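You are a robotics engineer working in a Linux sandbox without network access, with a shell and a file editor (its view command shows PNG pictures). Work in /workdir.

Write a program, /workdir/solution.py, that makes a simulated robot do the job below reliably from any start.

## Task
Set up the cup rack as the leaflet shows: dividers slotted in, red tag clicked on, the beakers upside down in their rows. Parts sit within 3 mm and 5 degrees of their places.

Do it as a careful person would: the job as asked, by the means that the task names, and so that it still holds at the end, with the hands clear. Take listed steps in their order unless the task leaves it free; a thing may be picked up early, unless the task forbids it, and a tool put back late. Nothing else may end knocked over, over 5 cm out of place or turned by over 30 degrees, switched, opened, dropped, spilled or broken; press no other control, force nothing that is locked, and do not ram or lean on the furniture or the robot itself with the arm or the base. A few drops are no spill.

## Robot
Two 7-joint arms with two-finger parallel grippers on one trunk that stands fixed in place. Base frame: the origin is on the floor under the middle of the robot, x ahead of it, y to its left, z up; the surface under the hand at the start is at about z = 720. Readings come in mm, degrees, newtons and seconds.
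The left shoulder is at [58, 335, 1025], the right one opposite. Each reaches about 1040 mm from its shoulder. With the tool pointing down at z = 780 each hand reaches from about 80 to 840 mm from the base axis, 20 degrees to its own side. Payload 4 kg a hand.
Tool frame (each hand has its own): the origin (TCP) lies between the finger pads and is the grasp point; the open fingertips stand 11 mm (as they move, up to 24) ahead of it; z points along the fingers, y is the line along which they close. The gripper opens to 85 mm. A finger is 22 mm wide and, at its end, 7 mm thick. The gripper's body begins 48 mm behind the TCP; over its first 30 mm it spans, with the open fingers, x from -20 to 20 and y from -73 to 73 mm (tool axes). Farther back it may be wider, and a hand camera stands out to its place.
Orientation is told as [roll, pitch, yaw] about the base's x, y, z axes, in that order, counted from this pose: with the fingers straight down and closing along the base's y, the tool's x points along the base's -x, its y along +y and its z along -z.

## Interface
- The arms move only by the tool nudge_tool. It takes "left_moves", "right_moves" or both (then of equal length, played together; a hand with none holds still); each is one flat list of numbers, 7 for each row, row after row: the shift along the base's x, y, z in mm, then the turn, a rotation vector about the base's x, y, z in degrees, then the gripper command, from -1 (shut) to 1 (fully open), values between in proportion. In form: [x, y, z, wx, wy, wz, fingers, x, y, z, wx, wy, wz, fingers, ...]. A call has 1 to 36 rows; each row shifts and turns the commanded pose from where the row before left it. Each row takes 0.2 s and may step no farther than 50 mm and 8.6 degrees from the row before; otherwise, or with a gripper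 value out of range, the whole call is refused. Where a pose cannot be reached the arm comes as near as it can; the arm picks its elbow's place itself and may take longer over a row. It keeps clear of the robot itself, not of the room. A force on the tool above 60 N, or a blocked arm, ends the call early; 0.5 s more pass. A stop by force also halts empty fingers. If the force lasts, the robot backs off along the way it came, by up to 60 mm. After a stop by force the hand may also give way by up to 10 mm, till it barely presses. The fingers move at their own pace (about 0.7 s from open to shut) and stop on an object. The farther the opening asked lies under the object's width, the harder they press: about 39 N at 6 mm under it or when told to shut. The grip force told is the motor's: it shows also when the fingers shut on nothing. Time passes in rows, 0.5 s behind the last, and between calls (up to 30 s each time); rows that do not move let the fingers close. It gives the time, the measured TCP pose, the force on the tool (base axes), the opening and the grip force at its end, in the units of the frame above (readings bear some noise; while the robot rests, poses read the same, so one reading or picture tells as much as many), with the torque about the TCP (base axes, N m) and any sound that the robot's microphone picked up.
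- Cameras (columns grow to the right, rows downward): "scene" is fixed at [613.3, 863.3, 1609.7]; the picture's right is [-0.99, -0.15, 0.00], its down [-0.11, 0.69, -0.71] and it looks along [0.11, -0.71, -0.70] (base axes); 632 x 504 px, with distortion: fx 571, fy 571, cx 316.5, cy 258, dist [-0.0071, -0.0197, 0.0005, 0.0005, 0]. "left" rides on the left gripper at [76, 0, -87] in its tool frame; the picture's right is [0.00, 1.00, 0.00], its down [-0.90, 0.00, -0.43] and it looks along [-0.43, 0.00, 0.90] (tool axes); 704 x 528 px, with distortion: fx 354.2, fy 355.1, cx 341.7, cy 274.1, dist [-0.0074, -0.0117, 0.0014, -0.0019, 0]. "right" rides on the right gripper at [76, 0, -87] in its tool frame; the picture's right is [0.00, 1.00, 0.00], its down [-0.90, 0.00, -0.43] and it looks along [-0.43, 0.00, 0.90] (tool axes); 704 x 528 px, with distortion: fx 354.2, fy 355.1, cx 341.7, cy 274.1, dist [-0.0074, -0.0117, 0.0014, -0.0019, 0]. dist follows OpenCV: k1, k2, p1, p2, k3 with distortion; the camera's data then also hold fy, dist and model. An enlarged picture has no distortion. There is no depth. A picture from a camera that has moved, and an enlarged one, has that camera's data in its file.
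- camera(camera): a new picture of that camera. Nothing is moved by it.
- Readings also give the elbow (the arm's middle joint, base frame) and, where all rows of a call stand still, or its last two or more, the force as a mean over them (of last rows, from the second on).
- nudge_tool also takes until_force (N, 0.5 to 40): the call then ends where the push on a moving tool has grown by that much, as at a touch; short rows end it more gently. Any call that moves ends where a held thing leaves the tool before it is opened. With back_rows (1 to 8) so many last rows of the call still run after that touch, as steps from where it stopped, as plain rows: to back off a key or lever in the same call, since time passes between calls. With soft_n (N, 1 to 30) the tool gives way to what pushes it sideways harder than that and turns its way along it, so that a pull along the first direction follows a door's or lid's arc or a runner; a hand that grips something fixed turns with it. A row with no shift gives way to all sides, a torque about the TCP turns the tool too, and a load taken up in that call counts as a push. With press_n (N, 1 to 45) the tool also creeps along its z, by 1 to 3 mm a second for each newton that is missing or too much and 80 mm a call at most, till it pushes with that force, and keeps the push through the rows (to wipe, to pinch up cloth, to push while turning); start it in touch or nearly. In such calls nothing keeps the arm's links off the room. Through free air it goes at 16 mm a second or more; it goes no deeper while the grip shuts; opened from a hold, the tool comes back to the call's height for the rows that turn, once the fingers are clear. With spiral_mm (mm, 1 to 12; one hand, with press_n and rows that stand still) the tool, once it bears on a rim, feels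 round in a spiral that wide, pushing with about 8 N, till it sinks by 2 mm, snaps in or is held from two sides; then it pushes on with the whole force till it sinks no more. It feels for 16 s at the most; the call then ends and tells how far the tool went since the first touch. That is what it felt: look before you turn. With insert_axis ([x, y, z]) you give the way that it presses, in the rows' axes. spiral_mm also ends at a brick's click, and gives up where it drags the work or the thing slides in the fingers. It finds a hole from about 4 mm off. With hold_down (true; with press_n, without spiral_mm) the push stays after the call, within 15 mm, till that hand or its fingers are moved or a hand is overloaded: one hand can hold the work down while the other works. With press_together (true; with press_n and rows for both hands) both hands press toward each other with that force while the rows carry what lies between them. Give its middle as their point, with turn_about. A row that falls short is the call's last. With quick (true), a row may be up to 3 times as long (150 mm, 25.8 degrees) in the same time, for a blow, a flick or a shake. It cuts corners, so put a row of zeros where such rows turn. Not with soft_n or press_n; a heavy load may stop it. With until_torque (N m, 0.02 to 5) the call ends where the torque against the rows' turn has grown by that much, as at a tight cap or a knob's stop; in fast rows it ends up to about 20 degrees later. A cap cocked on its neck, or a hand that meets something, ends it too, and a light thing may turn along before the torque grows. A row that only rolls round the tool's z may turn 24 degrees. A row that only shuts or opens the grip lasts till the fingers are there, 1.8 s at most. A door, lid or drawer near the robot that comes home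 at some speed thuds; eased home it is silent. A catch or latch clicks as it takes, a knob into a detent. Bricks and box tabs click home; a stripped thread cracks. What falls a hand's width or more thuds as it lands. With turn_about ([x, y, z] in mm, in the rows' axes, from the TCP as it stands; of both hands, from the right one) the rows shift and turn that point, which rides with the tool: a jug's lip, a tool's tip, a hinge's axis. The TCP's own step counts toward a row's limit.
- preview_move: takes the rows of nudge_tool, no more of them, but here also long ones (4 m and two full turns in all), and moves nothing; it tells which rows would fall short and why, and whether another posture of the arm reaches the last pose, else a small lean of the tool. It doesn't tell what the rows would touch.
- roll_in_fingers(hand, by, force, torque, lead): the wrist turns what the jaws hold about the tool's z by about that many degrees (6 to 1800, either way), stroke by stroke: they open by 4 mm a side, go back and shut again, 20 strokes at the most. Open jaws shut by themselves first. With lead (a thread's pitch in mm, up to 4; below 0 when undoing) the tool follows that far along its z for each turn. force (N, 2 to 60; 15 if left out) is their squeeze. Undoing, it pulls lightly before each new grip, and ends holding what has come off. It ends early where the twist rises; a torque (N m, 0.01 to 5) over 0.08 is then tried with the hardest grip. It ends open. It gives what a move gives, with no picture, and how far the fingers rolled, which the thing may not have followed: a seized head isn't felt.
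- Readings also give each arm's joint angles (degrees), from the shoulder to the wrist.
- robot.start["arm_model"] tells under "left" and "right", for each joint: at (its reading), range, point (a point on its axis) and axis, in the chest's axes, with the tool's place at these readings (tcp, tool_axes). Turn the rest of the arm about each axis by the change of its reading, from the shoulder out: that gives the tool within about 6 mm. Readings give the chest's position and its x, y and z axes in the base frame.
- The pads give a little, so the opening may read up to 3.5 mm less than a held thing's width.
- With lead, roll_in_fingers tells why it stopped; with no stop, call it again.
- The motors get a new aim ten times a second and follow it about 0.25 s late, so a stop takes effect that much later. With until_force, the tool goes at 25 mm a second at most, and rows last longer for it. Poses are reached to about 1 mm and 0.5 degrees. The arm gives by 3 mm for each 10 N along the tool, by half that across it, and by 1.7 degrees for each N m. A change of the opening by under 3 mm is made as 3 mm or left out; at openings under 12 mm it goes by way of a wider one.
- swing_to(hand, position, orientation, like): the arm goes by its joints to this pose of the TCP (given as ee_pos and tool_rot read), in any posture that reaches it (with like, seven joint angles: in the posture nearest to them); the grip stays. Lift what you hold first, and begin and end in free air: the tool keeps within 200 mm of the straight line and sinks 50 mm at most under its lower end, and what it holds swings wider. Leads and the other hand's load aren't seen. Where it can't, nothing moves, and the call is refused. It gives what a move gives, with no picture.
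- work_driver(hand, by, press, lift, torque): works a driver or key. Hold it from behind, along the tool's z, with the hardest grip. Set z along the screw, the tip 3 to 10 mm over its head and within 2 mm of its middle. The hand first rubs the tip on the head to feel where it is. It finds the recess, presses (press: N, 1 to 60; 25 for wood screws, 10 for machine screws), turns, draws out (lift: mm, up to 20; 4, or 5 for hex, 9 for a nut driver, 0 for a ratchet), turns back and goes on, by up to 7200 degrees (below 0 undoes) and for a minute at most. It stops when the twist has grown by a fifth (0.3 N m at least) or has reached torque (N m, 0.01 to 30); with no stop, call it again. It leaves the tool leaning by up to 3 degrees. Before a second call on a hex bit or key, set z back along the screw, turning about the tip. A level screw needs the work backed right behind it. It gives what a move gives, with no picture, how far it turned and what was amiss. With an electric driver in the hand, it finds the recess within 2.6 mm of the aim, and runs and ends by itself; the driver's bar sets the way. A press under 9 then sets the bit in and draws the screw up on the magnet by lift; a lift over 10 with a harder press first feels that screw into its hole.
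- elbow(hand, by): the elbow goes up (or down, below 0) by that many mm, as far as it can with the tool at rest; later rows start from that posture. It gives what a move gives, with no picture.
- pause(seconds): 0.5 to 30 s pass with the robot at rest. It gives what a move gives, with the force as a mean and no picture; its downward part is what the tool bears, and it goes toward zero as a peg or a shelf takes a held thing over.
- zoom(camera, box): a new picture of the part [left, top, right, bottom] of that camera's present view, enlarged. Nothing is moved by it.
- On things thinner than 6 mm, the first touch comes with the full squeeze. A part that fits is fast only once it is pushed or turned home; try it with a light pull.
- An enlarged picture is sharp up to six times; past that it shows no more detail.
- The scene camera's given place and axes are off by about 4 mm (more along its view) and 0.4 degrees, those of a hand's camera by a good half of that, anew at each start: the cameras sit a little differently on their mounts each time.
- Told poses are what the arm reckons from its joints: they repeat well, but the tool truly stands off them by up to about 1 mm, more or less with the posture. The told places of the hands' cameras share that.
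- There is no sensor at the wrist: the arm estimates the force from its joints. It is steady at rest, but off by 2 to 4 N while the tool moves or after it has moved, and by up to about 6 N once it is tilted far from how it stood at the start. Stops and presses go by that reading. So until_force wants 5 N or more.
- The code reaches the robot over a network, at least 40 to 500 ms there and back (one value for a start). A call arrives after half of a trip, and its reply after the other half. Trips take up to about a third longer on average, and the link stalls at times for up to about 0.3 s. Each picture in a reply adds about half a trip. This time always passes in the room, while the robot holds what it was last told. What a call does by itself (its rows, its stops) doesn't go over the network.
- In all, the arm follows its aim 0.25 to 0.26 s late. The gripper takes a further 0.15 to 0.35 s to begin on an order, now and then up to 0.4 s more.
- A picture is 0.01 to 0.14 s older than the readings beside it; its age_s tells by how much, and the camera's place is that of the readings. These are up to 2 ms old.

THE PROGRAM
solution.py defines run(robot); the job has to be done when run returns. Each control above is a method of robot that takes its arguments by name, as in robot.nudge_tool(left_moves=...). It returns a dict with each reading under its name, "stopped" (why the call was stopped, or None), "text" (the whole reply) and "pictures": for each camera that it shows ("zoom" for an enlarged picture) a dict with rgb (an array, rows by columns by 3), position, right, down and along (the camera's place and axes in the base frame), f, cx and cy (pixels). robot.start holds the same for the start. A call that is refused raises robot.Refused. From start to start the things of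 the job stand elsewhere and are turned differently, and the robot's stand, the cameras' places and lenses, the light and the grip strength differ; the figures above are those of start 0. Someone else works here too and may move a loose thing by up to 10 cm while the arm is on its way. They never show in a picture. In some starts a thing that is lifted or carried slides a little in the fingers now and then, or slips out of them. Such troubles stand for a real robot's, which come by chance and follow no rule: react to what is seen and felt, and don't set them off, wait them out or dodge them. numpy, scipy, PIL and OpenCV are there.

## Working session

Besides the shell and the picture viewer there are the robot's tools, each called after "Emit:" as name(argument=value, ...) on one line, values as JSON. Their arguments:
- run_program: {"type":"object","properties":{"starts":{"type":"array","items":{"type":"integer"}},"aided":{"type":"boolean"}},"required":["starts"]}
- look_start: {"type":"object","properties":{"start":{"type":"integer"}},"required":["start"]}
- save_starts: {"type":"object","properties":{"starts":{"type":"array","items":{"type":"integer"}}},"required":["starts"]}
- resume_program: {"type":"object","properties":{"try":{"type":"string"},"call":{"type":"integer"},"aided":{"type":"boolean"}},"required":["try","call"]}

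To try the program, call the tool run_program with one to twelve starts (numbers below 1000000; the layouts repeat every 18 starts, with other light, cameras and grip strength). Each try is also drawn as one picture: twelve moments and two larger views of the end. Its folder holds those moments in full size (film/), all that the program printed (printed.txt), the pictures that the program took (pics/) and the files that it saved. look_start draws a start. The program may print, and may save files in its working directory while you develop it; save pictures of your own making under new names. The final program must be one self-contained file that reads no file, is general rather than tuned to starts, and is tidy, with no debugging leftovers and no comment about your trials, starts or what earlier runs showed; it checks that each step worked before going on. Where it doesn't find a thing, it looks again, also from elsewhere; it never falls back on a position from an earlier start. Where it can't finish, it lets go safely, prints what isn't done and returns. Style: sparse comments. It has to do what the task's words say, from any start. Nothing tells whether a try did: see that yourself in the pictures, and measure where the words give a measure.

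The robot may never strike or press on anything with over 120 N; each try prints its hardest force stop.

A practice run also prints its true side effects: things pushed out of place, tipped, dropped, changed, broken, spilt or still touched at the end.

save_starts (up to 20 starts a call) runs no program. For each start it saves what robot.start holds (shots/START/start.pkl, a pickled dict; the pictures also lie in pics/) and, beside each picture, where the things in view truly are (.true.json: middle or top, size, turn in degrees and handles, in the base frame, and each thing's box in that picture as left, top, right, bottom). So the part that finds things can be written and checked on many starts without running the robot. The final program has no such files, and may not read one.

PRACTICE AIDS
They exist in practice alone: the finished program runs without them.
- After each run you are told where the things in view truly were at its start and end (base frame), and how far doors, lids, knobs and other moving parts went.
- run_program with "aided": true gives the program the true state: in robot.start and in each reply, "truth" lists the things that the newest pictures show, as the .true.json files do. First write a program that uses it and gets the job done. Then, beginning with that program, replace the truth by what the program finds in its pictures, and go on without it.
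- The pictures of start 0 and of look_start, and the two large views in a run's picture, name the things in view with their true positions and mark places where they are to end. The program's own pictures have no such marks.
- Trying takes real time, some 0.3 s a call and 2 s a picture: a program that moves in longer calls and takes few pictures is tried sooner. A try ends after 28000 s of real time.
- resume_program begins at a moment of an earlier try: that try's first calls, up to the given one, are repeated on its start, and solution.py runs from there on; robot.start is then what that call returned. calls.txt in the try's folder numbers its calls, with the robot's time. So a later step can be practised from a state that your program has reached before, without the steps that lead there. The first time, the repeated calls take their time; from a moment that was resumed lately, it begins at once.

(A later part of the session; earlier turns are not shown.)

```bash
cd /workdir; cat dev/src/e_plan.py dev/src/f_body.py
```

```text
# ---------------------------------------------------------------- planning

HIGH = TABLE + 100
REACH = 728.0


def circles(middles, radii):
    angle = np.radians(np.arange(0, 360, 30))
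    ring = np.c_[np.cos(angle), np.sin(angle)]
    return (np.asarray(middles)[:, None, :2] + np.reshape(radii, (-1, 1, 1)) * ring).reshape(-1, 2)


class World:
    """What is known of the things on the table, and the room that the arms may use."""

    def __init__(self, arms):
        self.rack = self.tray = None
        self.loose, self.clips, self.seats = [], [], list(seats())
        self.room = ConvexHull(np.vstack([circles(a.now[0], BEAD_RADII + 15) for a in arms]))
        self.admit([a.shoulder for a in arms])

    def admit(self, places):
        """Walls aren't seen, so the arms keep to where they stood and to the things' surroundings."""
        self.room = ConvexHull(np.vstack([self.room.points[self.room.vertices], circles(places, 125)]))

    def outside(self, points):
        return (points[..., :2] @ self.room.equations[:, :2].T + self.room.equations[:, 2]).max(-1)

    def seated(self):
        return [Part(s.kind, self.rack @ s.pose) for s in self.seats if s.filled]

    def solids(self, without=None):
        solids = [block(np.eye(4), (-2000, 2000), (-2000, 2000), (0, TABLE))] + self.clips
        solids += [p.solid() for p in self.loose + self.seated() if p is not without]
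        solids += [] if self.rack is None else rack_solids(self.rack)
        return solids + ([] if self.tray is None else tray_solids(self.tray))


@functools.cache
def hand_skin(opening):
    return np.vstack([s.skin(4 if s.half[0] < 16 else 6) for s in hand_solids(np.eye(4), opening)])


def hand_gap(pose, opening, solids):
    points = apply(pose, hand_skin(round(opening)))
    points = points[points[:, 2] < HIGH]
    return clearance(points, [s for s in solids if s.distance(pose[:3, 3]) < 220]).min() if len(points) else 20.0


def lifted(pose, hanging=0.0):
    """The pose, raised till the hand and what hangs from it can pass over everything."""
    box = grid((-40, 102), (-75, 75), (-180, -82))
    lowest = apply(pose, np.vstack([box, grid((-12, 12), (-56, 56), [25])]))[:, 2].min()
    return raised(pose, max(0.0, HIGH + hanging - lowest))


@dataclass(eq=False)
class Way:
    """Poses for an arm to pass; planning adds how it gets to the first and the space that it sweeps."""
    arm: Arm
    poses: list
    cost: float = 0.0
    about: object = None
    lead: list = None
    posture: np.ndarray = None
    beads: np.ndarray = None


def in_reach(arm, poses):
    poses = np.asarray(poses)
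    span = np.linalg.norm(poses[:, :3, 3] - WRIST * poses[:, :3, 2] - arm.shoulder, axis=1)
    return span.max() < REACH and span.min() > 280


def clear_of(arm, pose, hanging):
    """The lifted pose, drawn in where the arm would be stretched."""
    pose = lifted(pose, hanging)
    wrist = apply(pose, -WRIST * Z) - arm.shoulder
    spare = np.sqrt(max((REACH - 6) ** 2 - wrist[2] ** 2, 0)) - np.linalg.norm(wrist[:2])
    return frame(min(spare, 0) * unit(wrist * [1, 1, 0])) @ pose


def relaxed(arm, place):
    """An easy pose near the place, with the wrist unwound."""
    away = (np.asarray(place) - arm.shoulder) * [1, 1, 0]
    spot = arm.shoulder + unit(away) * np.clip(np.linalg.norm(away), 420, 640)
    return tool_pose((*spot[:2], np.clip(place[2], HIGH + 80, 1000)), heading(away), 15)


def rests(arm, other):
    """Poses with the hand drawn back, the more to its own side the better."""
    poses = [tool_pose(arm.shoulder * [1, 1, 0] + apply(frame(turn=angle * Z), (radius, 0, z)), angle, 10)
             for angle in range(-70, 71, 10) for radius, z in ((370, 920), (450, 980), (350, 1150))]
    return [Way(arm, [pose], 4 - np.linalg.norm(pose[:2, 3] - other.shoulder[:2]) / 300) for pose in poses]


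def track_costs(world, arm, tracks, obstacle):
    """What each run of joint angles costs (infinite where it isn't safe), and its beads."""
    beads = arm.beads(tracks.reshape(-1, 7)).reshape(*tracks.shape[:2], -1, 3)
    steps = abs(np.diff(tracks, axis=1)).max(-1)
    slack, bend = arm.slack(tracks).min(1), tracks[:, 1:, 3].min(1)
    gaps = clearance(beads, TRUNK) - BEAD_RADII
    stray = (world.outside(beads) + BEAD_RADII).max((1, 2))
    low = beads[..., 2] - BEAD_RADII < HIGH - 15
    low[..., 8:14] = False
    if low.any():
        gaps[low] = np.minimum(gaps[low], clearance(beads[low], world.solids()) - np.broadcast_to(BEAD_RADII, low.shape)[low])
    gap = gaps[:, 1:].min((1, 2))
    near = bead_gaps(beads.reshape(-1, *beads.shape[2:]), obstacle).reshape(len(tracks), -1).min(1)
    elbow, wrist = (beads[:, -1, i] - arm.shoulder for i in (3, 7))
    swivel = abs((elbow * unit(np.cross(wrist, Z))).sum(1))
    cost = (0.01 * steps.sum(1) + 0.1 * np.maximum(25 - slack, 0) + 0.05 * np.maximum(25 - gap, 0) + 0.004 * swivel +
            0.05 * np.maximum(steps.max(1) - 20, 0) + 0.3 * np.maximum(stray - 10, 0) + 0.06 * np.maximum(35 - bend, 0))
    return np.where((slack > 4) & (gap > 0) & (steps.max(1) < 45) & (stray < 60), cost, np.inf), near, beads


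def plan(world, ways, arms, firm=False, spare=None, swings=True):
    """The cheapest way that its arm can follow, or None.

    The other arm bars the way if `firm`; otherwise it can be moved aside. The way has to end clear of `spare`.
    """
    ways = sorted((w for w in ways if in_reach(w.arm, w.poses)), key=lambda w: w.cost)
    best = Way(None, [], np.inf)
    for swing, arm in itertools.product((False, True)[:1 + swings], arms):
        own = [w for w in ways if w.arm is arm]
        other = arms[arm is arms[0]]
        for batch in (own[i:i + 30] for i in range(0, min(len(own), 30 if swing else 150), 30)):
            if batch[0].cost + 6 * swing + 1 > best.cost:
                break
            tried, tracks, reached = (swung if swing else led)(arm, batch)
            if not tried:
                continue
            costs, near, beads = track_costs(world, arm, tracks, other.now)
            costs += [w.cost + 6 * swing for w in tried] + np.where(near > min(25, bead_gaps(arm.now, other.now).min() - 2), 0, np.inf if firm else 1.5)
            if spare is not None:
                costs[bead_gaps(beads[:, -1], spare).min(1) < 40] = np.inf
            k = np.argmin(np.where(reached, costs, np.inf))
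            if reached[k] and costs[k] < best.cost:
                best = replace(tried[k], cost=costs[k], beads=beads[k])
    return best if best.arm else None


def led(arm, ways):
    """Each way with straight runs to its start: direct, and through a relaxed pose."""
    up, tried = clear_of(arm, arm.aim, arm.hanging), []
    for way in ways:
        over = clear_of(arm, way.poses[0], arm.hanging)
        via = relaxed(arm, (up[:3, 3] + over[:3, 3]) / 2)
        tried += [replace(way, lead=[up, up, over]), replace(way, lead=[up, via, over])]
    return tried, *arm.trace(np.tile(arm.joints, (len(tried), 1)), np.array([[arm.aim, *w.lead, *w.poses] for w in tried]))


def swung(arm, ways):
    """Each way with a swing into each of the postures at its start."""
    up, *overs = (clear_of(arm, pose, arm.hanging + 50) for pose in [arm.aim] + [w.poses[0] for w in ways])
    postures, valid = arm.postures(np.array(overs))
    valid &= arm.slack(postures) > 10
    tried = [replace(ways[i], lead=[up, overs[i]], posture=postures[i, j]) for i, j in zip(*np.nonzero(valid))]
    if not tried:
        return [], None, None
    tracks, reached = arm.trace(postures[valid], np.array([[w.lead[1], *w.poses] for w in tried]))
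    swings = np.linspace(arm.solve(arm.joints[None], up[None], 6)[0], tracks[:, 0], 12, axis=1)
    tips = arm.chain(swings.reshape(-1, 7))[0][:, 2, 3].reshape(len(tried), -1)
    return tried, np.concatenate([swings, tracks], 1), reached & (tips.min(1) > HIGH + 25 + arm.hanging)


def eye_pose(target, towards, slant, distance, above=0.0):
    """The tool's pose from which its camera sees the target, `above` degrees over the picture's middle."""
    pose = tool_pose(np.zeros(3), towards, slant + CAMERA_LEAN - above)
    sight = tool_pose(np.zeros(3), towards, slant)[:3, 2]
    return placed_at(pose, target - distance * sight - apply(pose, CAMERA))


def aimed(eye, target, towards):
    """The tool's pose with its camera at the eye, heading `towards` and tilted to have the target in good view."""
    x, y, z = local(frame(eye, towards * Z), target)
    roll = np.degrees(np.arctan2(y, np.hypot(x, z)))
    tilt = np.degrees(np.arctan2(x, -z)) + CAMERA_LEAN
    tilt += np.clip(25 - tilt, -18, 8)
    pose = tool_pose(np.zeros(3), towards, tilt) @ frame(turn=(roll - np.clip(roll, -25, 25)) * X)
    return placed_at(pose, eye - apply(pose, CAMERA))


# ---------------------------------------------------------------- moving and looking

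FREE, LADEN, SLOW = (45, 8), (25, 6), (5, 2)


class Trouble(Exception):
    """A step did not work."""


def heard(reply):
    return " ".join(line for line in reply["text"].splitlines() if line.startswith("heard"))


class Body:
    """The robot's arms and cameras."""

    def __init__(self, robot):
        self.robot = robot
        self.arms = [Arm(side, robot.start) for side in SIDES]
        self.world = World(self.arms)

    def other(self, arm):
        return self.arms[arm is self.arms[0]]

    def call(self, name, **arguments):
        try:
            reply = getattr(self.robot, name)(**arguments)
        except self.robot.Refused as refusal:
            raise Trouble(f"{name} was refused: {refusal}") from None
        for arm in self.arms:
            arm.read(reply)
        self.clock = reply.get("clock", 0); self.calls = getattr(self, 'calls', 0) + 1  #DBG
        return reply

    def move(self, arm, poses, pace=FREE, opening=None, **options):
        """Straight runs through the poses; gives the last reply."""
        arm.opening = arm.opening if opening is None else opening
        grip, rows = float(np.clip(2 * arm.opening / FULL_OPENING - 1, -1, 1)), []
        for before, pose in zip([arm.aim, *poses], poses):
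            shift, turn = step_between(before, pose)
            count = int(np.ceil(max(np.linalg.norm(shift) / pace[0], np.linalg.norm(turn) / pace[1]) - 1e-3))
            rows += [[*map(float, np.r_[shift, turn] / count), grip]] * count if count else []
        rows = rows or [[0.0] * 6 + [grip]]
        for i in range(0, len(rows), 36):
            reply = self.call("nudge_tool", **{f"{arm.side}_moves": sum(rows[i:i + 36], [])}, **options)
            if reply["stopped"]:
                break
        shift, turn = apart(poses[-1], arm.pose)  #DBG
        log(f"  #{self.calls} {self.clock:.1f} move {arm.side} {len(rows)} rows to", poses[-1][:3, 3], "off", arm.pose[:3, 3] - poses[-1][:3, 3], f"{turn:.2f}", "w", arm.width, "F", arm.force, "q", arm.joints.round(), options or "", reply["stopped"] or "", sounds(reply))  #DBG
        cut_short = reply["stopped"] or "out of reach" in reply["text"] or "press_n" in options
        arm.aim = arm.pose if cut_short else poses[-1]
        return reply

    def reach(self, arm, poses, pace=FREE, opening=None, **options):
        """A move that has to arrive."""
        reply = self.move(arm, poses, pace, opening, **options)
        shift, turn = apart(arm.aim, arm.pose)
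        if (shift > 3.5 or turn > 1.5) and np.linalg.norm(arm.force) < 8:
            # A press leaves the commanded pose beyond the measured one.
            arm.aim = arm.pose
            reply = self.move(arm, poses[-1:], SLOW, **options)
        shift, turn = apart(poses[-1], arm.pose)
        if reply["stopped"] or shift > 6 or turn > 3:
            raise Trouble(f"the {arm.side} hand did not arrive ({reply['stopped'] or 'out of reach'})")

    def settle(self, arm, pose):
        """Takes out what the hand is off to the side of the pose."""
        miss = (pose[:3, 3] - arm.pose[:3, 3]) * [1, 1, 0]
        if 0.6 < np.linalg.norm(miss) < 3.5:
            self.move(arm, [frame(0.75 * miss) @ arm.aim], SLOW)

    def approach(self, ways, opening=None):
        """Brings an arm to the start of the best way, after the other has made room; None if no way is open."""
        way = plan(self.world, ways, self.arms)
        if way and bead_gaps(self.other(way.arm).now, way.beads).min() < 25:
            other = self.other(way.arm)
            if not self.rest(other, way.beads):
                for arm in (other, way.arm, other):
                    self.rest(arm)
                way = plan(self.world, ways, self.arms, firm=True)
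        return way and self.enter(way, opening)

    def enter(self, way, opening=None):
        arm = way.arm
        pace = LADEN if arm.hanging else FREE
        if way.posture is None:
            self.reach(arm, [*way.lead, way.poses[0]], pace, opening)
            return way
        up, over = way.lead
        self.reach(arm, [up], pace, opening)
        turn = Rotation.from_matrix(over[:3, :3] @ TOOL_DOWN).as_euler("xyz", degrees=True)
        reply = self.call("swing_to", hand=arm.side, position=over[:3, 3].tolist(), orientation=turn.tolist(), like=way.posture.tolist())
        log("  swung", arm.side, way.posture.round(), arm.joints.round(), [l for l in reply["text"].splitlines() if not l.startswith(("left_", "right_", "chest"))])  #DBG
        arm.aim = arm.pose
        if apart(over, arm.pose)[0] > 10:
            raise Trouble(f"the {arm.side} arm did not swing through")
        self.reach(arm, [way.poses[0]], pace)
        return way

    def rest(self, arm, spare=None):
        """Draws the hand back, clear of the space `spare`; None if it can't."""
        way = plan(self.world, rests(arm, self.other(arm)), self.arms, firm=True, spare=spare)
        return way and self.enter(way)

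    def view(self, arm, points=None):
        """A picture from the arm's camera, enlarged to the points if there are any."""
        shift = arm.pose[:3, :3] @ arm.camera_error
        screens = jaw_solids(arm.pose, arm.width) + self.other(arm).solids()
        if points is None:
            return keep(self, View(self.call("camera", camera=arm.side)["pictures"][arm.side], shift, screens))  #DBG
            return View(self.call("camera", camera=arm.side)["pictures"][arm.side], shift, screens)
        pixels = arm.lens.project(local(arm.pose, np.asarray(points) - shift))
        size = np.clip((np.ptp(pixels, axis=0) / arm.lens.size).max(), 1 / 6, 1) * arm.lens.size
        corner = np.clip((pixels.min(0) + pixels.max(0) - size) / 2, 0, arm.lens.size - size)
        box = [int(v) for v in np.r_[corner, corner + size]]
        return keep(self, View(self.call("zoom", camera=arm.side, box=box)["pictures"]["zoom"], shift, screens))  #DBG
        return View(self.call("zoom", camera=arm.side, box=box)["pictures"]["zoom"], shift, screens)

    def calibrate(self, arm, picture):
        view = View(picture)
        error = camera_error(view, arm.pose, arm.width)
        if error is not None:
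            arm.camera_errors.append(error)
            arm.camera_error = np.median(arm.camera_errors, axis=0)
        log("  camera error", arm.side, error, arm.camera_error)  #DBG
        view.shift(inverse(arm.pose))
        arm.lens = view

    def look_down(self, place, distance=370.0):
        """A view of the place from above, by the hand that gets there best; None if neither does."""
        ways = [Way(arm, [eye_pose(place, heading(place - arm.shoulder) + turn, slant, distance, 11)],
                    slant / 4 + abs(turn) / 60 + np.linalg.norm(place - arm.shoulder) / 40)
                for arm in self.arms for turn in (-30, 0, 30) for slant in (0, 10, 20, 30) if not arm.hanging]
        way = self.approach(ways, FULL_OPENING)
        return way and self.view(way.arm)
```

```bash
cd /workdir; cat dev/src/g_survey.py dev/src/h_grasp.py
```

```text
# ---------------------------------------------------------------- taking stock

DIVIDER_TOP, BEAKER_TOP = TABLE + TRAY_FLOOR + 42, TABLE + TRAY_FLOOR + 74


def densest(view, layer, z):
    """The places within reach where a colour is densest, the best first."""
    image, points = view.flat(layer, frame((500, 0, z)), (500, 1100), 4)
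    density = ndimage.gaussian_filter(image * (np.linalg.norm(points[..., :2], axis=-1) < 1050), 18)
    peaks = (density == ndimage.maximum_filter(density, 50)) & (density > 0.04)
    return list(points[peaks][np.argsort(-density[peaks])][:2])


class Survey(Body):
    """Finds the things and keeps the world up to date."""

    def __init__(self, robot):
        super().__init__(robot)
        self.stores, self.tag_places = {}, []

    def loose(self, kinds):
        return [p for p in self.world.loose if p.kind in kinds]

    def missing(self, kinds):
        return sum(s.kind in kinds and not s.filled for s in self.world.seats) - len(self.loose(kinds))

    def in_rack(self, place):
        return self.world.rack is not None and (abs(local(self.world.rack, place)[:2]) < RACK_HALF).all()

    def scene(self):
        return View(self.call("camera", camera="scene")["pictures"]["scene"])

    def overviews(self):
        """Wide views, each from somewhere else."""
        yield self.scene()
        for arm in self.arms:
            self.rest(arm)
        yield self.scene()
        for arm, angle in itertools.product(self.arms, (0, -45, 45)):
            place = arm.shoulder + apply(frame(turn=angle * Z), (430, 0, 60))
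            if self.world.outside(place) < -110 and self.approach([Way(arm, [tool_pose(place, angle, 45)])], FULL_OPENING):
                yield self.view(arm)

    def note(self, place, kinds):
        """Looks at a place and takes over what it shows of these kinds."""
        world, view = self.world, self.look_down(place)
        if view is None:
            return
        self.tag_places = find_tags(view) + self.tag_places
        found = find_beakers(view, BEAKER_TOP) if kinds == ROWS else find_dividers(view, DIVIDER_TOP)
        found = [p for p in found if all(np.linalg.norm(p.place - s.place) > 12 for s in world.seated() if s.kind == p.kind)]
        for old in self.loose(kinds):
            top = apply(old.pose, grid((-old.half[0] - 15, old.half[0] + 15), (-30, 30), [old.half[2]]))
            if view.shows(top).all() or any(np.linalg.norm(old.place - new.place) < 20 for new in found):
                world.loose.remove(old)
        world.loose += found
        if found:
            world.admit(np.vstack([apply(p.pose, grid((-1, 1), [0], [0]) * max(0, p.half[0] - 40)) for p in found]))
        log("noted", [(p.kind, *p.place.round().astype(int).tolist()) for p in found])  #DBG

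    def find_store(self, kinds, layer, z):
        """Finds the beakers or the dividers by their colour and then one by one."""
        for overview in self.overviews():
            self.tag_places += find_tags(overview)
            for place in densest(overview, layer, z):
                self.world.admit([place * [0.9, 0.9, 1]])
                self.note(place, kinds)
                if self.loose(kinds):
                    self.stores[kinds] = np.array([*np.mean([p.place for p in self.loose(kinds)], axis=0)[:2], z])
                    return self.restock(kinds, self.missing(kinds) > 0)
        raise Trouble(f"the {'beakers' if kinds == ROWS else 'dividers'} were not found")

    def restock(self, kinds, anew=True):
        """Looks over their tray, and round it while some are missing."""
        for shift in ((0, 0), (-90, 0), (0, 120), (90, 0), (0, -90)):
            place = self.stores[kinds] + [*shift, 0]
            if (anew or self.missing(kinds) > 0) and self.world.outside(place) < 0:
                self.note(place, kinds)
                anew = False

    def locate_rack(self, near):
        for shift in ((0, 0), (-80, 0), (0, 120), (0, -120), (80, 0)):
            view = self.look_down(near + [*shift, 0])
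            pose = view and find_rack(view)
            log("rack", pose is not None and show(pose))  #DBG
            if pose is not None:
                self.tag_places = find_tags(view) + self.tag_places
                self.world.rack = pose
                return self.world.admit(apply(pose, grid((-100, 100), (-100, 80), [0])))
        raise Trouble("the rack was not found")

    def take_stock(self):
        for arm in self.arms:
            self.calibrate(arm, self.robot.start["pictures"][arm.side])
        self.find_store(ROWS, "is green", BEAKER_TOP - 30)
        self.find_store(DIVIDERS, "is blue", DIVIDER_TOP - 10)
        self.locate_rack((self.stores[ROWS] + self.stores[DIVIDERS]) / 2)
        self.place_tray()

    def place_tray(self):
        """The dividers' tray lies centred under the long ones and the middle one of the five."""
        dividers, long = self.loose(DIVIDERS), self.loose(["long"])
        if long:
            across = np.median([local(long[0].pose, p.place)[1] for p in dividers])
            self.world.tray = frame((*apply(long[0].pose, across * Y)[:2], TABLE), heading(long[0].pose[:3, 0]) * Z)

    def ground(self, place):
        tray = self.world.tray
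        return TABLE + TRAY_FLOOR * (tray is not None and (abs(local(tray, place)[:2]) < TRAY_HALF).all())

    def close_look(self, place, worth=lambda eye: 0):
        """An enlarged, slanting view of the tag's place, from the side that is worth most."""
        ways, solids, around = [], self.world.solids(), place + grid((-24, 0, 24), (-24, 0, 24), [0])
        for arm, azimuth, slant in itertools.product(self.arms, range(0, 360, 30), (15, 30)):
            eye = place - 230 * tool_pose(place, azimuth, slant)[:3, 2]
            cost = 6 * hidden(eye, around, solids).mean() - 4 * worth(eye)
            for turn in (-45, 0, 45):
                pose = aimed(eye, place, heading(place - arm.shoulder) + turn)
                ways.append(Way(arm, [pose], cost + abs(turn) / 45 + 6 * hidden(eye, around, jaw_solids(pose, FULL_OPENING)).mean()))
        way = self.approach(ways, FULL_OPENING)
        if way is None:
            raise Trouble("the tag's place can't be looked at")
        return self.view(way.arm, place + grid((-30, 30), (-30, 30), [0]))

    def study_tag(self, place):
        """The tag at this place, turned so that its mouth is known; None if it isn't there."""
        level = self.ground(place)
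        place = np.array([*place[:2], level + 6])
        view = self.close_look(place)
        tag = find_flat_tag(view, place, level)
        if tag is None:
            return None
        eyes, signs = [], np.zeros(4)
        while True:
            faces = [tag.pose @ frame(turn=90 * k * Y) for k in range(4)]
            signs += mouth_signs(view, faces, self.world.solids())
            eyes.append(view.eye)
            if np.diff(np.sort(signs))[-1] > 1.3 or len(eyes) == 4:
                return Part("tag", faces[signs.argmax()])
            view = self.close_look(tag.place, lambda eye: np.linalg.norm(eye - eyes, axis=1).min() / 150)
            tag.pose, share = fit_part([view], tag, (3, 0.05, 3, 0, 3, 0), (5, 3, 2))
            if share < 0.5:
                return None

    def tag_sightings(self):
        """Places where something like the tag was seen, and then where it is seen anew."""
        yield from self.tag_places[:1]
        spots = apply(self.world.rack, [(-100, -150, 0), (-280, -80, 0), (0, 120, 0), (220, -130, 0)])
        for view in itertools.chain((self.look_down(spot) for spot in spots if self.world.outside(spot) < 0), self.overviews()):
            yield from find_tags(view)[:2] if view else []

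    def find_tag(self):
        world = self.world
        world.loose = [p for p in world.loose if p.kind != "tag"]
        self.tag_places = [p for p in self.tag_places if world.outside(p) < 30]
        for place in self.tag_sightings():
            if world.outside(place) < 30:
                tag = self.study_tag(place)
                if tag:
                    log("tag", show(tag.pose), "mouth", heading(-tag.pose[:3, 2]))  #DBG
                    world.admit([tag.place])
                    world.loose.append(tag)
                    self.tag_places = [tag.place]
                    return tag
        raise Trouble("the tag was not found")


# ---------------------------------------------------------------- grips

@dataclass
class Grip:
    """Openings with which a kind of part is approached, held and squeezed, and the least that shows it is there."""
    open: float
    held: float
    shut: float
    least: float


GRIPS = {**dict.fromkeys(DIVIDERS, Grip(20, 3, 0, 1)), **dict.fromkeys(ROWS, Grip(58, 47, 38, 41)), "tag": Grip(39, 30, 20, 25)}


def pinch(tip, towards, tilt, kind):
    """The tool's pose with the middle of its fingertips at `tip` when it holds a part of this kind."""
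    return tool_pose(tip, towards, tilt) @ frame(-fingertip(GRIPS[kind].held) * Z)


def holds(kind, any_way=False):
    """Poses of the tool in a part's frame, each with its cost."""
    if kind in ROWS:
        for towards, tilt in itertools.product(range(0, 360, 15), (12, 22, 32)):
            yield tilt / 30, pinch(16 * Z, towards, tilt, kind)
    elif kind in DIVIDERS:
        offsets = (0, 34.5, 69) if kind == "long" else (0,)
        for end, tilt, offset, depth in itertools.product((1, -1), (15, 25, 35, 45, 53), offsets, (14, 9)):
            yield tilt / 25 + offset ** 2 / 2000 + (14 - depth) / 5, pinch((-end * offset, 0, 21 - depth), 90 - 90 * end, tilt, kind)
    elif any_way:
        for towards, tilt, rise in itertools.product(range(0, 360, 90), (0, 15, 30), (1.5, 5)):
            tip = apply(frame(turn=towards * Z), (tilt / 5, 0, rise - 6 + 11 * np.sin(np.radians(tilt))))
            yield tilt / 20 + rise / 3, frame(turn=-90 * X) @ pinch(tip, towards, tilt, kind)
    else:
        for side, tilt in itertools.product((1, -1), (28, 35, 42, 50)):
            tip = (0, 11 * np.cos(np.radians(tilt)) - 7, 11 * np.sin(np.radians(tilt)) - 4.5)
            yield abs(tilt - 42) / 10, frame(turn=-90 * X) @ pinch(tip, 90 * side, side * tilt, kind)


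def alike(kind):
    """Turns after which a part looks the same."""
    return [frame(turn=angle * Z) for angle in range(0, 360, 15 if kind in ROWS else 180)]


def tightness(pose, opening, solids):
    gap = hand_gap(pose, opening, solids)
    return np.inf if gap < 1.2 else 4 / gap


def between(a, b, share=0.5, long_way=False):
    shift, turn = step_between(a, b)
    if long_way:
        turn = turn - 360 * unit(turn)
    return placed_at(frame(turn=share * turn) @ a, a[:3, 3] + share * shift)


def aloft(part, pose, hold):
    """The tool's pose when it holds the part high enough over `pose` to cross the rack's rim."""
    tool = raised(pose @ hold, TABLE + RACK_RIM + 12 - (pose[2, 3] - part.half[2]))
    return lifted(tool) if part.kind == "tag" else tool


def almost_there(part, goal):
    return np.linalg.norm(part.place - goal[:3, 3]) < 8 and part.pose[:3, 2] @ goal[:3, 2] > 0.99


def transfers(world, arms, part, goals, any_way=False):
    """Ways that bring the part to one of the goals: over it, at it, aloft, halfway, over the goal, at the goal."""
    grip, solids, known = GRIPS[part.kind], world.solids(part), {}

    def cost_at(arm, pose):
        facing = unit(pose[:2, 0]) @ unit(pose[:2, 3] - arm.shoulder[:2]) if part.kind in ROWS else 1.0
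        if facing < 0.6 or not in_reach(arm, [pose, raised(pose, 50)]):
            return np.inf
        key = pose.round(2).tobytes()
        if key not in known:
            known[key] = tightness(pose, grip.open, solids)
        return known[key] + 3 * (1 - facing)

    ways, spans = [], [np.linalg.norm(part.place - arm.shoulder) for arm in arms]
    for (arm, span), (cost, hold) in itertools.product(zip(arms, spans), holds(part.kind, any_way)):
        grasp = part.pose @ hold
        cost += cost_at(arm, grasp) + (span - min(spans)) / 60
        for extra, goal in goals if cost < np.inf else []:
            total = cost + extra + cost_at(arm, goal @ hold)
            if total < np.inf:
                up, over = aloft(part, part.pose, hold), aloft(part, goal, hold)
                if almost_there(part, goal):
                    up, over = raised(grasp, 7), raised(goal @ hold, 7)
                for long_way in (False, True)[:1 + (apart(up, over)[1] > 120)]:
                    halfway = between(up, over, long_way=long_way)
                    halfway = lifted(halfway) if part.kind == "tag" else halfway
                    ways.append(Way(arm, [lifted(raised(grasp, 40)), grasp, up, halfway, over, goal @ hold], total, (part, goal, hold)))
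    return ways


def headroom(world, part, hold, poses):
    """How much higher than these poses the part has to be carried to pass everything."""
    solids = world.solids(part)
    points = np.vstack([apply(inverse(hold), part.solid(np.eye(4)).skin(7)), hand_skin(round(GRIPS[part.kind].held))[::5]])
    swept = np.vstack([apply(between(a, b, t), points) for a, b in zip(poses, poses[1:]) for t in np.linspace(0, 1, 12)])
    swept = swept[swept[:, 2] < HIGH]
    return next((rise for rise in (0, 10, 20) if not len(swept) or clearance(swept + rise * Z, solids).min() > 7), 30)
```

```bash
cd /workdir; cat dev/src/i_job.py; cat dev/x_all.py dev/x_dbg.py dev/rep.py dev/lib.py dev/build.py
```

```text
# ---------------------------------------------------------------- the job

# Expected errors along and about a part's own axes: as it stands, as it is held, as it sits in the rack.
STANDING = {**dict.fromkeys(DIVIDERS, (4, 3, 0.3, 0, 0, 1)), **dict.fromkeys(ROWS, (4, 4, 2, 0, 0, 0)), "tag": (3, 0.1, 3, 0, 3, 0)}
HELD = {**dict.fromkeys(DIVIDERS, (6, 0.7, 6, 0.2, 5, 0.3)), **dict.fromkeys(ROWS, (4, 4, 2, 0, 0, 0)), "tag": (1, 3, 3, 8, 0.5, 0.5)}
SEATED = {**dict.fromkeys(DIVIDERS, (0.2, 0.5, 4, 0.5, 2, 0.2)), **dict.fromkeys(ROWS, (4, 4, 0.5, 0, 0, 0)), "tag": (2, 2, 3, 2, 2, 2)}
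DOWN = [0.0, 0.0, -1.0]


@dataclass(eq=False)
class Load:
    """A part in the fingers: the tool's pose in its frame, and where it came from."""
    arm: Arm
    part: Part
    hold: np.ndarray
    origin: np.ndarray
    width: float

    @property
    def held(self):
        return self.arm.width > self.width - (1.2 if self.part.kind in DIVIDERS else 4)


class Job(Survey):
    def __init__(self, robot):
        super().__init__(robot)
        self.load = None

    def refit_rack(self, view, screens=()):
        world = self.world
        pose, share = fit_rack(view, world.rack, [p.solid() for p in world.loose + world.seated()] + list(screens))
        log("  rack", show(pose), f"share {share:.2f}")  #DBG
        return pose if share > 0.5 else None

    def take(self, ways):
        """Picks a part up and brings it over its goal; gives that goal."""
        way = ways and self.approach(ways, GRIPS[ways[0].about[0].kind].open)
        if not way:
            raise Trouble("no arm can get at it")
        world, arm, (part, goal, hold) = self.world, way.arm, way.about
        grip, screens = GRIPS[part.kind], [p.solid() for p in world.loose if p is not part]
        pose, share = fit_part([self.view(arm)], part, STANDING[part.kind], (6, 4, 2), screens)
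        log("take", part.kind, arm.side, f"cost {way.cost:.1f}", show(part.pose), "->", show(pose), f"share {share:.2f}")  #DBG
        if share < 0.55:
            raise Trouble("it is no longer where it was")
        part.pose, grasp = pose, pose @ hold
        self.reach(arm, [raised(grasp, 30)])
        self.reach(arm, [grasp], SLOW, until_force=8)
        self.move(arm, [grasp], opening=grip.shut)
        if not grip.least < arm.width < grip.held + 2.5:
            raise Trouble("the fingers did not close on it")
        rise = 0 if almost_there(part, goal) else headroom(world, part, hold, way.poses[2:5])
        up, halfway, over = (raised(p, rise) for p in way.poses[2:5])
        world.loose.remove(part)
        if part.kind in DIVIDERS:
            world.clips.append(block(part.pose, (-80, 80), (-8, 8), (-21, -7)))
        log("  gripped at", self.clock)  #DBG
        self.load, arm.hanging = Load(arm, part, inverse(pose) @ arm.pose, pose, arm.width), 2 * part.half[2]
        self.reach(arm, [raised(grasp, min(15, up[2, 3] - grasp[2, 3]))], SLOW)
        self.reach(arm, [placed_at(up, [*grasp[:2, 3], up[2, 3]]), halfway, over], LADEN)
        return goal

    def side_view(self, arm, points, across):
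        """An enlarged view of the points by the other hand, roughly along `across`."""
        other, target = self.other(arm), points.mean(0)
        screens = arm.solids() + self.world.solids()

        def drawback(eye):
            sight = unit(target - eye)
            return 10 * hidden(eye, points, screens, 2).mean() + 6 * (1 - abs(sight @ across)) + np.linalg.norm(target - eye) / 200

        ways = []
        for azimuth, slant, distance in itertools.product(range(0, 360, 15), (45, 58, 70), (260, 350, 450, 600)):
            eye = target - distance * tool_pose(target, azimuth, slant)[:3, 2]
            poses = [aimed(eye, target, azimuth + turn) for turn in (-22, 0, 22)]
            poses = [p for p in poses if in_reach(other, [p]) and lifted(p)[2, 3] == p[2, 3]]
            ways += [Way(other, [p], cost) for cost in ([drawback(eye)] if poses else []) for p in poses]
        way = plan(self.world, ways, self.arms, firm=True, spare=np.vstack([arm.now, arm.now - 60 * Z]), swings=False)
        pixel = other.lens.project(local(other.pose, target))
        aiming = (abs(pixel / other.lens.size - [0.5, 0.35]) < 0.3).all()
        log("  side view", way and (way.poses[0][:3, 3], round(way.cost, 1)), "now", aiming, round(drawback(apply(other.pose, CAMERA)), 1))  #DBG
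        if way and not (aiming and drawback(apply(other.pose, CAMERA)) < way.cost):
            self.enter(way, FULL_OPENING)

    def rack_views(self, arm, part):
        """Views of a part near the rack, which is measured anew: the hand's own, and for flat parts the other's."""
        world, views = self.world, [self.view(arm)]
        rack = self.refit_rack(views[0], [part.solid()])
        if rack is None:
            raise Trouble("the rack is no longer where it was")
        world.rack = rack
        if part.kind not in ROWS:
            points = apply(part.pose, corners(part.kind))
            view = self.view(self.other(arm), np.vstack([points + 25 * Z, points - 50 * Z]))
            seen = self.refit_rack(view, [part.solid()])
            if seen is not None:
                view.shift(rack @ inverse(seen))
                views.append(view)
        return views

    def sight_held(self):
        """Measures how the part sits in the fingers."""
        load, arm, part = self.load, self.load.arm, self.load.part
        part.pose = arm.pose @ inverse(load.hold)
        if part.kind not in ROWS:
            self.side_view(arm, apply(part.pose, corners(part.kind)), arm.pose[:3, 1])
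        pose, share = fit_part(self.rack_views(arm, part), part, HELD[part.kind], (8, 5, 3, 1.5))
        log("  held", show(inverse(part.pose) @ pose), f"share {share:.2f}")  #DBG
        if share < 0.45 or not load.held:
            raise Trouble("it is not in the fingers as it should be")
        part.pose, load.hold = pose, inverse(pose) @ arm.pose

    def lower(self, target, by, force):
        """Lowers the held part towards a height over its target; gives the height at which it ends."""
        arm = self.load.arm
        self.move(arm, [raised(arm.aim, target[2, 3] + by - arm.aim[2, 3])], SLOW, until_force=force)
        if not self.load.held:
            raise Trouble("it left the fingers")
        return arm.pose[2, 3] - target[2, 3]

    def feel_in(self, target):
        """Feels for the slot under the part; gives the height at which it ends."""
        arm = self.load.arm
        self.move(arm, [arm.aim], press_n=12, spiral_mm=3, insert_axis=DOWN)
        return arm.pose[2, 3] - target[2, 3]

    def press_home(self):
        """Pushes the tag harder and harder, giving way to the side, till it is heard to snap."""
        arm = self.load.arm
        start, idle = arm.aim, arm.force
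        for _ in range(10):
            push = arm.force - idle
            reply = self.move(arm, [frame((*0.15 * push[:2], -3)) @ arm.aim], (1.5, 2))
            snapped = any(word in heard(reply) for word in ("snap", "click"))
            if snapped or reply["stopped"] or arm.force[2] - idle[2] > 50:
                break
        self.move(arm, [placed_at(start, arm.pose[:3, 3])], SLOW)
        return snapped

    def insert(self, goal):
        """Lowers the held part into its seat; tells whether it went home."""
        arm, kind = self.load.arm, self.load.part.kind
        target = goal @ self.load.hold
        height = arm.aim[2, 3] - target[2, 3]
        over = raised(target, min(height, 25 if kind == "tag" else 52))
        self.reach(arm, [raised(target, height), over], LADEN)
        if kind in ROWS:
            if height > 10 and self.lower(target, 6, 8) > 9:
                return False
            self.settle(arm, target)
            return self.lower(target, -3, 7) < 6
        self.settle(arm, over)
        height = self.lower(target, -2, 8)
        for _ in range(2):
            height = self.feel_in(target) if height > 8 else height
        log("  height", height)  #DBG
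        return height <= 8 and (self.press_home() if kind == "tag" else self.lower(target, -8, 18) < 4)

    def release(self, arm, kind):
        push = arm.pose[2, 3] - arm.aim[2, 3]
        if push > 3:
            self.move(arm, [raised(arm.aim, push - 1.5)], SLOW)
        self.move(arm, [arm.aim], opening=GRIPS[kind].open)
        self.load, arm.hanging = None, 0.0
        self.reach(arm, [raised(arm.aim, 30)], (10, 2))
        self.reach(arm, [clear_of(arm, raised(arm.aim, 10), 0)])

    def set_down(self, goal):
        """Lets the held part go on the table or a tray."""
        arm, kind = self.load.arm, self.load.part.kind
        target = goal @ self.load.hold
        self.reach(arm, [raised(target, arm.aim[2, 3] - target[2, 3]), raised(target, 25)], LADEN, until_force=10)
        self.lower(target, -2, 7)
        self.release(arm, kind)

    def ways_to(self, seat, parts):
        goals = [(0.0, self.world.rack @ seat.pose @ turn) for turn in alike(seat.kind)]
        return [way for part in parts for way in transfers(self.world, self.arms, part, goals)]

    def effort(self, seat, tag):
        way = plan(self.world, self.ways_to(seat, [tag]), self.arms)
        return way.cost if way else np.inf

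    def ready_tag(self, seat):
        """Finds the tag, and lays it otherwise if it can't well be brought onto the tongue as it lies."""
        world = self.world
        for _ in range(3):
            tag = self.find_tag()
            effort = self.effort(seat, tag)
            log("effort", effort)  #DBG
            if effort < 10:
                return
            world.loose.remove(tag)
            spots = [tag.place] + list(apply(world.rack, grid((-90, -20, 25), [-150], [6])))
            spots = [p for p in spots if clearance(p + 10 * Z, world.solids()[1:]) > 12 or p is spots[0]]
            poses = [frame(spot, (heading(world.rack[:3, 0]) + turn) * Z) @ frame(turn=90 * X) for spot in spots for turn in range(0, 360, 30)]
            efforts = [self.effort(seat, Part("tag", pose)) for pose in poses]
            world.loose.append(tag)
            log("efforts", np.reshape(efforts, (-1, 12)))  #DBG
            goals = [(efforts[k], poses[k]) for k in np.argsort(efforts)[:10] if efforts[k] < effort - 2]
            if not goals:
                return
            goal = self.take(transfers(world, self.arms, tag, goals, any_way=True))
            self.tag_places = [goal[:3, 3]]
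            self.set_down(goal)

    def fill(self, seat):
        world = self.world
        if seat.kind == "tag":
            self.ready_tag(seat)
        parts = self.loose([seat.kind])
        strays = [p for p in parts if self.in_rack(p.place)]
        inside = inverse(world.rack) @ self.take(self.ways_to(seat, strays or parts))
        arm, part = self.load.arm, self.load.part
        for _ in range(3):
            over = arm.aim
            self.sight_held()
            if self.insert(world.rack @ inside):
                break
            self.reach(arm, [raised(arm.aim, over[2, 3] - arm.aim[2, 3])], (10, 2))
        else:
            raise Trouble("it does not go in")
        self.release(arm, seat.kind)
        part.pose = world.rack @ inside
        views = self.rack_views(arm, part)
        part.pose = world.rack @ inside
        pose, share = fit_part(views, part, SEATED[seat.kind], (6, 4, 2), [] if seat.kind in ROWS else world.solids())
        shift, turn = apart(part.pose, pose)
        log("seated", seat.name, show(inverse(world.rack @ seat.pose) @ pose), f"share {share:.2f}")  #DBG
        if share < 0.5:
            raise Trouble("it is not to be seen in its place")
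        if seat.kind in ROWS and shift > 1.9:
            part.pose = pose
            world.loose.append(part)
            return
        seat.filled = True

    def clear_hands(self):
        """Puts back what is still held, and lifts the open hands."""
        load = self.load
        if load and load.held:
            self.approach([Way(load.arm, [aloft(load.part, load.origin, load.hold)])])
            self.set_down(load.origin)
        elif load:
            self.release(load.arm, load.part.kind)
        for arm in self.arms:
            if lifted(arm.aim)[2, 3] > arm.aim[2, 3] + 1:
                self.move(arm, [arm.aim], opening=min(max(arm.opening, arm.width + 10), FULL_OPENING))
                self.reach(arm, [raised(arm.aim, 20), clear_of(arm, raised(arm.aim, 25), 0)], LADEN)

    def recover(self, seat):
        self.clear_hands()
        self.locate_rack(self.world.rack[:3, 3])
        if seat.kind != "tag":
            kinds = ROWS if seat.kind in ROWS else DIVIDERS
            self.note(self.world.rack[:3, 3] + 60 * Z, kinds)
            self.restock(kinds)

    def complete(self, seat):
        troubled = False
        for _ in range(6):
            try:
                if troubled:
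                    self.recover(seat)
                self.fill(seat)
                troubled = False
            except Trouble as trouble:
                print(f"{seat.name}: {trouble}")
                log(f"TROUBLE {seat.name}: {trouble}")  #DBG
                troubled = True
            if seat.filled:
                return
        raise Trouble(f"the {seat.name} could not be put in")

def audit(job):
    """true errors, in aided runs"""
    w = job.world
    view = job.look_down(w.rack[:3, 3] + 60 * Z)
    arm = min(job.arms, key=lambda a: np.linalg.norm(apply(a.pose, CAMERA) - view.eye))
    rack = job.refit_rack(view)
    truth = {}
    for x in (-70, 70):
        pts = apply(w.rack, grid((x - 50, x + 50), (-90, 90), [80]))
        px = view.project(pts)
        r = job.call("zoom", camera=arm.side, box=[int(v) for v in np.r_[np.maximum(px.min(0), 0), np.minimum(px.max(0), view.size - 1)]])
        t = r.get("truth") or []
        for k in (t.get("things", []) if isinstance(t, dict) else t): truth[tuple(k["centre"])] = k
    div = [np.array(c) for c, k in truth.items() if "divider" in k["name"]]
    if len(div) == 5:
        true = frame((*np.mean(div, 0)[:2], TABLE), heading(w.rack[:3, 0]) * Z)
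        out = []
        for s in w.seats[6:]:
            p, share = fit_part([view], Part(s.kind, rack @ s.pose), SEATED[s.kind], (6, 4, 2))
            mine = local(rack @ s.pose, p[:3, 3])[:2]
            c = min((local(true @ s.pose, c) for c, k in truth.items() if "beaker" in k["name"]), key=np.linalg.norm)
            out.append(f"{np.linalg.norm(c):.1f}")
            log("audit", s.name, "true", c, "mine", mine)
        log("TRUE", " ".join(out))

def run(robot):
    import traceback, sys
    try:
        job = begin(robot)
        for seat in job.world.seats:
            if not seat.filled:
                checkpoint(job)
                job.complete(seat)
        audit(job)
        for arm in job.arms:
            job.rest(arm)
    except Exception:
        traceback.print_exc(file=sys.stdout)

import pickle as _pk, copy as _cp
def _plain(o):
    if isinstance(o, (list, tuple)): return type(o)(map(_plain, o))
    if isinstance(o, dict): return {k: _plain(v) for k, v in o.items()}
    if isinstance(o, ConvexHull): return {'__hull': o.points}
    if type(o).__name__ in ('Part', 'Seat', 'Solid', 'World', 'Arm', 'View', 'Job'):
        return {'__c': type(o).__name__, 'd': {k: _plain(v) for k, v in o.__dict__.items() if k not in ('robot', 'rgb', 'layers')}}
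    return o
def _rich(o):
    if isinstance(o, (list, tuple)): return type(o)(map(_rich, o))
    if isinstance(o, dict):
        if '__hull' in o: return ConvexHull(o['__hull'])
        if '__c' in o:
            x = object.__new__(globals()[o['__c']]); x.__dict__.update(_rich(o['d'])); return x
        return {k: _rich(v) for k, v in o.items()}
    return o
def checkpoint(job):
    _pk.dump(_plain(job), open(f'state_{job.calls:03d}.pkl', 'wb')); log(f'CHECKPOINT {job.calls}')
_fit, _fits = fit, [0]
def fit(sight, pose, freedom, reaches):
    out, share = _fit(sight, pose, freedom, reaches)
    for view, edges in sight(out):
        if getattr(view, 'n', None) is None or not len(edges.points): continue
        if not hasattr(view, 'im'): view.im = np.ascontiguousarray(view.rgb[..., ::-1]).astype(np.uint8)
        for u, v in view.project(apply(out, edges.points)):
            cv2.circle(view.im, (int(u * 16), int(v * 16)), 9, (0, 255, 255) if edges.layer != 'log' else (0, 0, 255), -1, cv2.LINE_AA, 4)
        cv2.imwrite(f'fit_{view.n:03d}.jpg', view.im, [cv2.IMWRITE_JPEG_QUALITY, 92])
    return out, share
def begin(robot):
    if globals().get('STATE'):
        import base64
        job = _rich(_pk.loads(base64.b64decode(STATE))); job.robot = robot
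        for a in job.arms: a.read(robot.start)
        return job
    job = Job(robot)
    job.take_stock()
    return job
import sys,glob,re
for d in sorted(sum([glob.glob(f'/workdir/runs/{a}*') for a in sys.argv[1:]],[])):
    L=open(d+'/log.txt').read().splitlines()
    print('==',d.split('/')[-1], [l for l in L if l.startswith('  #')][-1][:14])
    offs=[]
    for i,l in enumerate(L):
        if l.startswith('seated'):
            v=eval(re.search(r'\[.*?\]',l).group(0)); sh=float(l[-4:])
            n=l.split(' [')[0][7:]
            offs.append(f"{n.split()[0][0]}{n.split()[1][0] if 'beaker' not in n else ''}{(v[0]**2+v[1]**2)**.5:.1f}"+(f"/z{v[2]:.1f}" if 'beaker' not in n else '')+(f"({sh})" if sh<0.8 else ''))
        if l.startswith('  gripped'): g=float(l.split()[-1])
        if 'left the tool' in l: print('    slip after',round(float(l.split()[1])-g,1),'s')
        if 'it sank and bears' in l: offs.append('SPIRAL'); continue
        if l.startswith(('TROUBLE','TRUE')) and 'left the tool' not in l or l.startswith('  #') and 'left the tool' in l or ('heard' in l and 'snap' not in l) or (l.startswith('  #') and 'stopped' in l and 'as much as was asked' not in l):
            print('   ',re.sub(r'q \[.*?\]','',l)[:200])
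        if l.startswith('  held'):
            v=eval(re.search(r'\[.*?\]',l).group(0)); r=eval(re.findall(r'\[.*?\]',l)[1])
            if max(map(abs,v))>3.5 or max(map(abs,r))>3 or float(l[-4:])<0.75: print('   ',l)
    print('   ',' '.join(offs))
    p=open(d+'/printed.txt').read()
    if 'Traceback' in p: print('   ',p.strip().splitlines()[-3:])
import glob,json,pickle,sys,os,time
for f in sorted(glob.glob('/workdir/dev/src/*.py')): exec(compile(open(f).read(),f,'exec'))
sys.path.insert(0,'/workdir/dev')
from mont import mont
from base import load
def yaw(P): return round(float(heading(P[:3,0])),2)
def draw(view,items,im=None,s=1):
    if im is None:
        im=np.ascontiguousarray(view.rgb[...,::-1]).astype(np.uint8)
        if s!=1: im=cv2.resize(im,None,fx=s,fy=s,interpolation=cv2.INTER_CUBIC)
    for pts,c in items:
        for u,v in (view.project(pts)+0.5)*s-0.5:
            if abs(u)<5000 and abs(v)<5000: cv2.circle(im,(int(u*16),int(v*16)),10,c,-1,cv2.LINE_AA,4)
    return im
def part_pts(view,p):
    e=ring_edges(p.kind) if p.kind in ROWS else outline(view,p.kind,p.pose)
    return apply(p.pose,e.points)
def offline(path, joints=None):
    d=pickle.load(open(path,'rb'))
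    class R:
        start=d['start']
        class Refused(Exception): pass
    b=(globals().get('Job') or Survey)(R)
    w=b.world
    w.rack,w.tray=d['rack'],d['tray']; w.loose=[Part(k,p) for k,p in d['loose']]; w.room=ConvexHull(d['room'])
    for a,q in zip(b.arms,joints or d['joints']): setq(a,q)
    return b
def setq(a,q):
    a.joints=np.array(q,float); a.pose=a.aim=a.chain(a.joints[None])[0][0]
def why(b,ways):
    for arm in b.arms:
        own=[w for w in ways if w.arm is arm and in_reach(arm,w.poses)]
        if not own: continue
        tried,tr,reached=led(arm,own)
        o=b.other(arm)
        c,near,beads=track_costs(b.world,arm,tr,o.beads(o.joints))
        for k,w in enumerate(tried):
            print(arm.side,w.poses[0][:3,3].round(),k%2,'reach',reached[k],'cost %.1f'%c[k],'near %.0f'%near[k],'slack %.0f'%arm.slack(tr[k]).min(),'room %.0f'%(-b.world.outside(beads[k])+15-BEAD_RADII).min(),'trunk %.0f'%(TRUNK[0].distance(beads[k])-BEAD_RADII).min(),'step %.0f'%abs(np.diff(tr[k],axis=0)).max(),tr[k,-1].round())
import glob,sys,re,base64
args=sys.argv[1:]
final='--final' in args
state=[a for a in args if a.endswith('.pkl')]
extra=[a for a in args if a.endswith('.py')]
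s=''.join(open(f).read() for f in sorted(glob.glob('/workdir/dev/src/*.py'))+([] if final else ['/workdir/dev/x_dbg.py'])+extra)
if final: s=''.join(l for l in s.splitlines(True) if not l.rstrip().endswith('#DBG'))
if state: s+='\nSTATE = %r\n'%base64.b64encode(open(state[0],'rb').read())
compile(s,'solution.py','exec')
open('/workdir/solution.py','w').write(s)
print(len(s.splitlines()),'lines')
```

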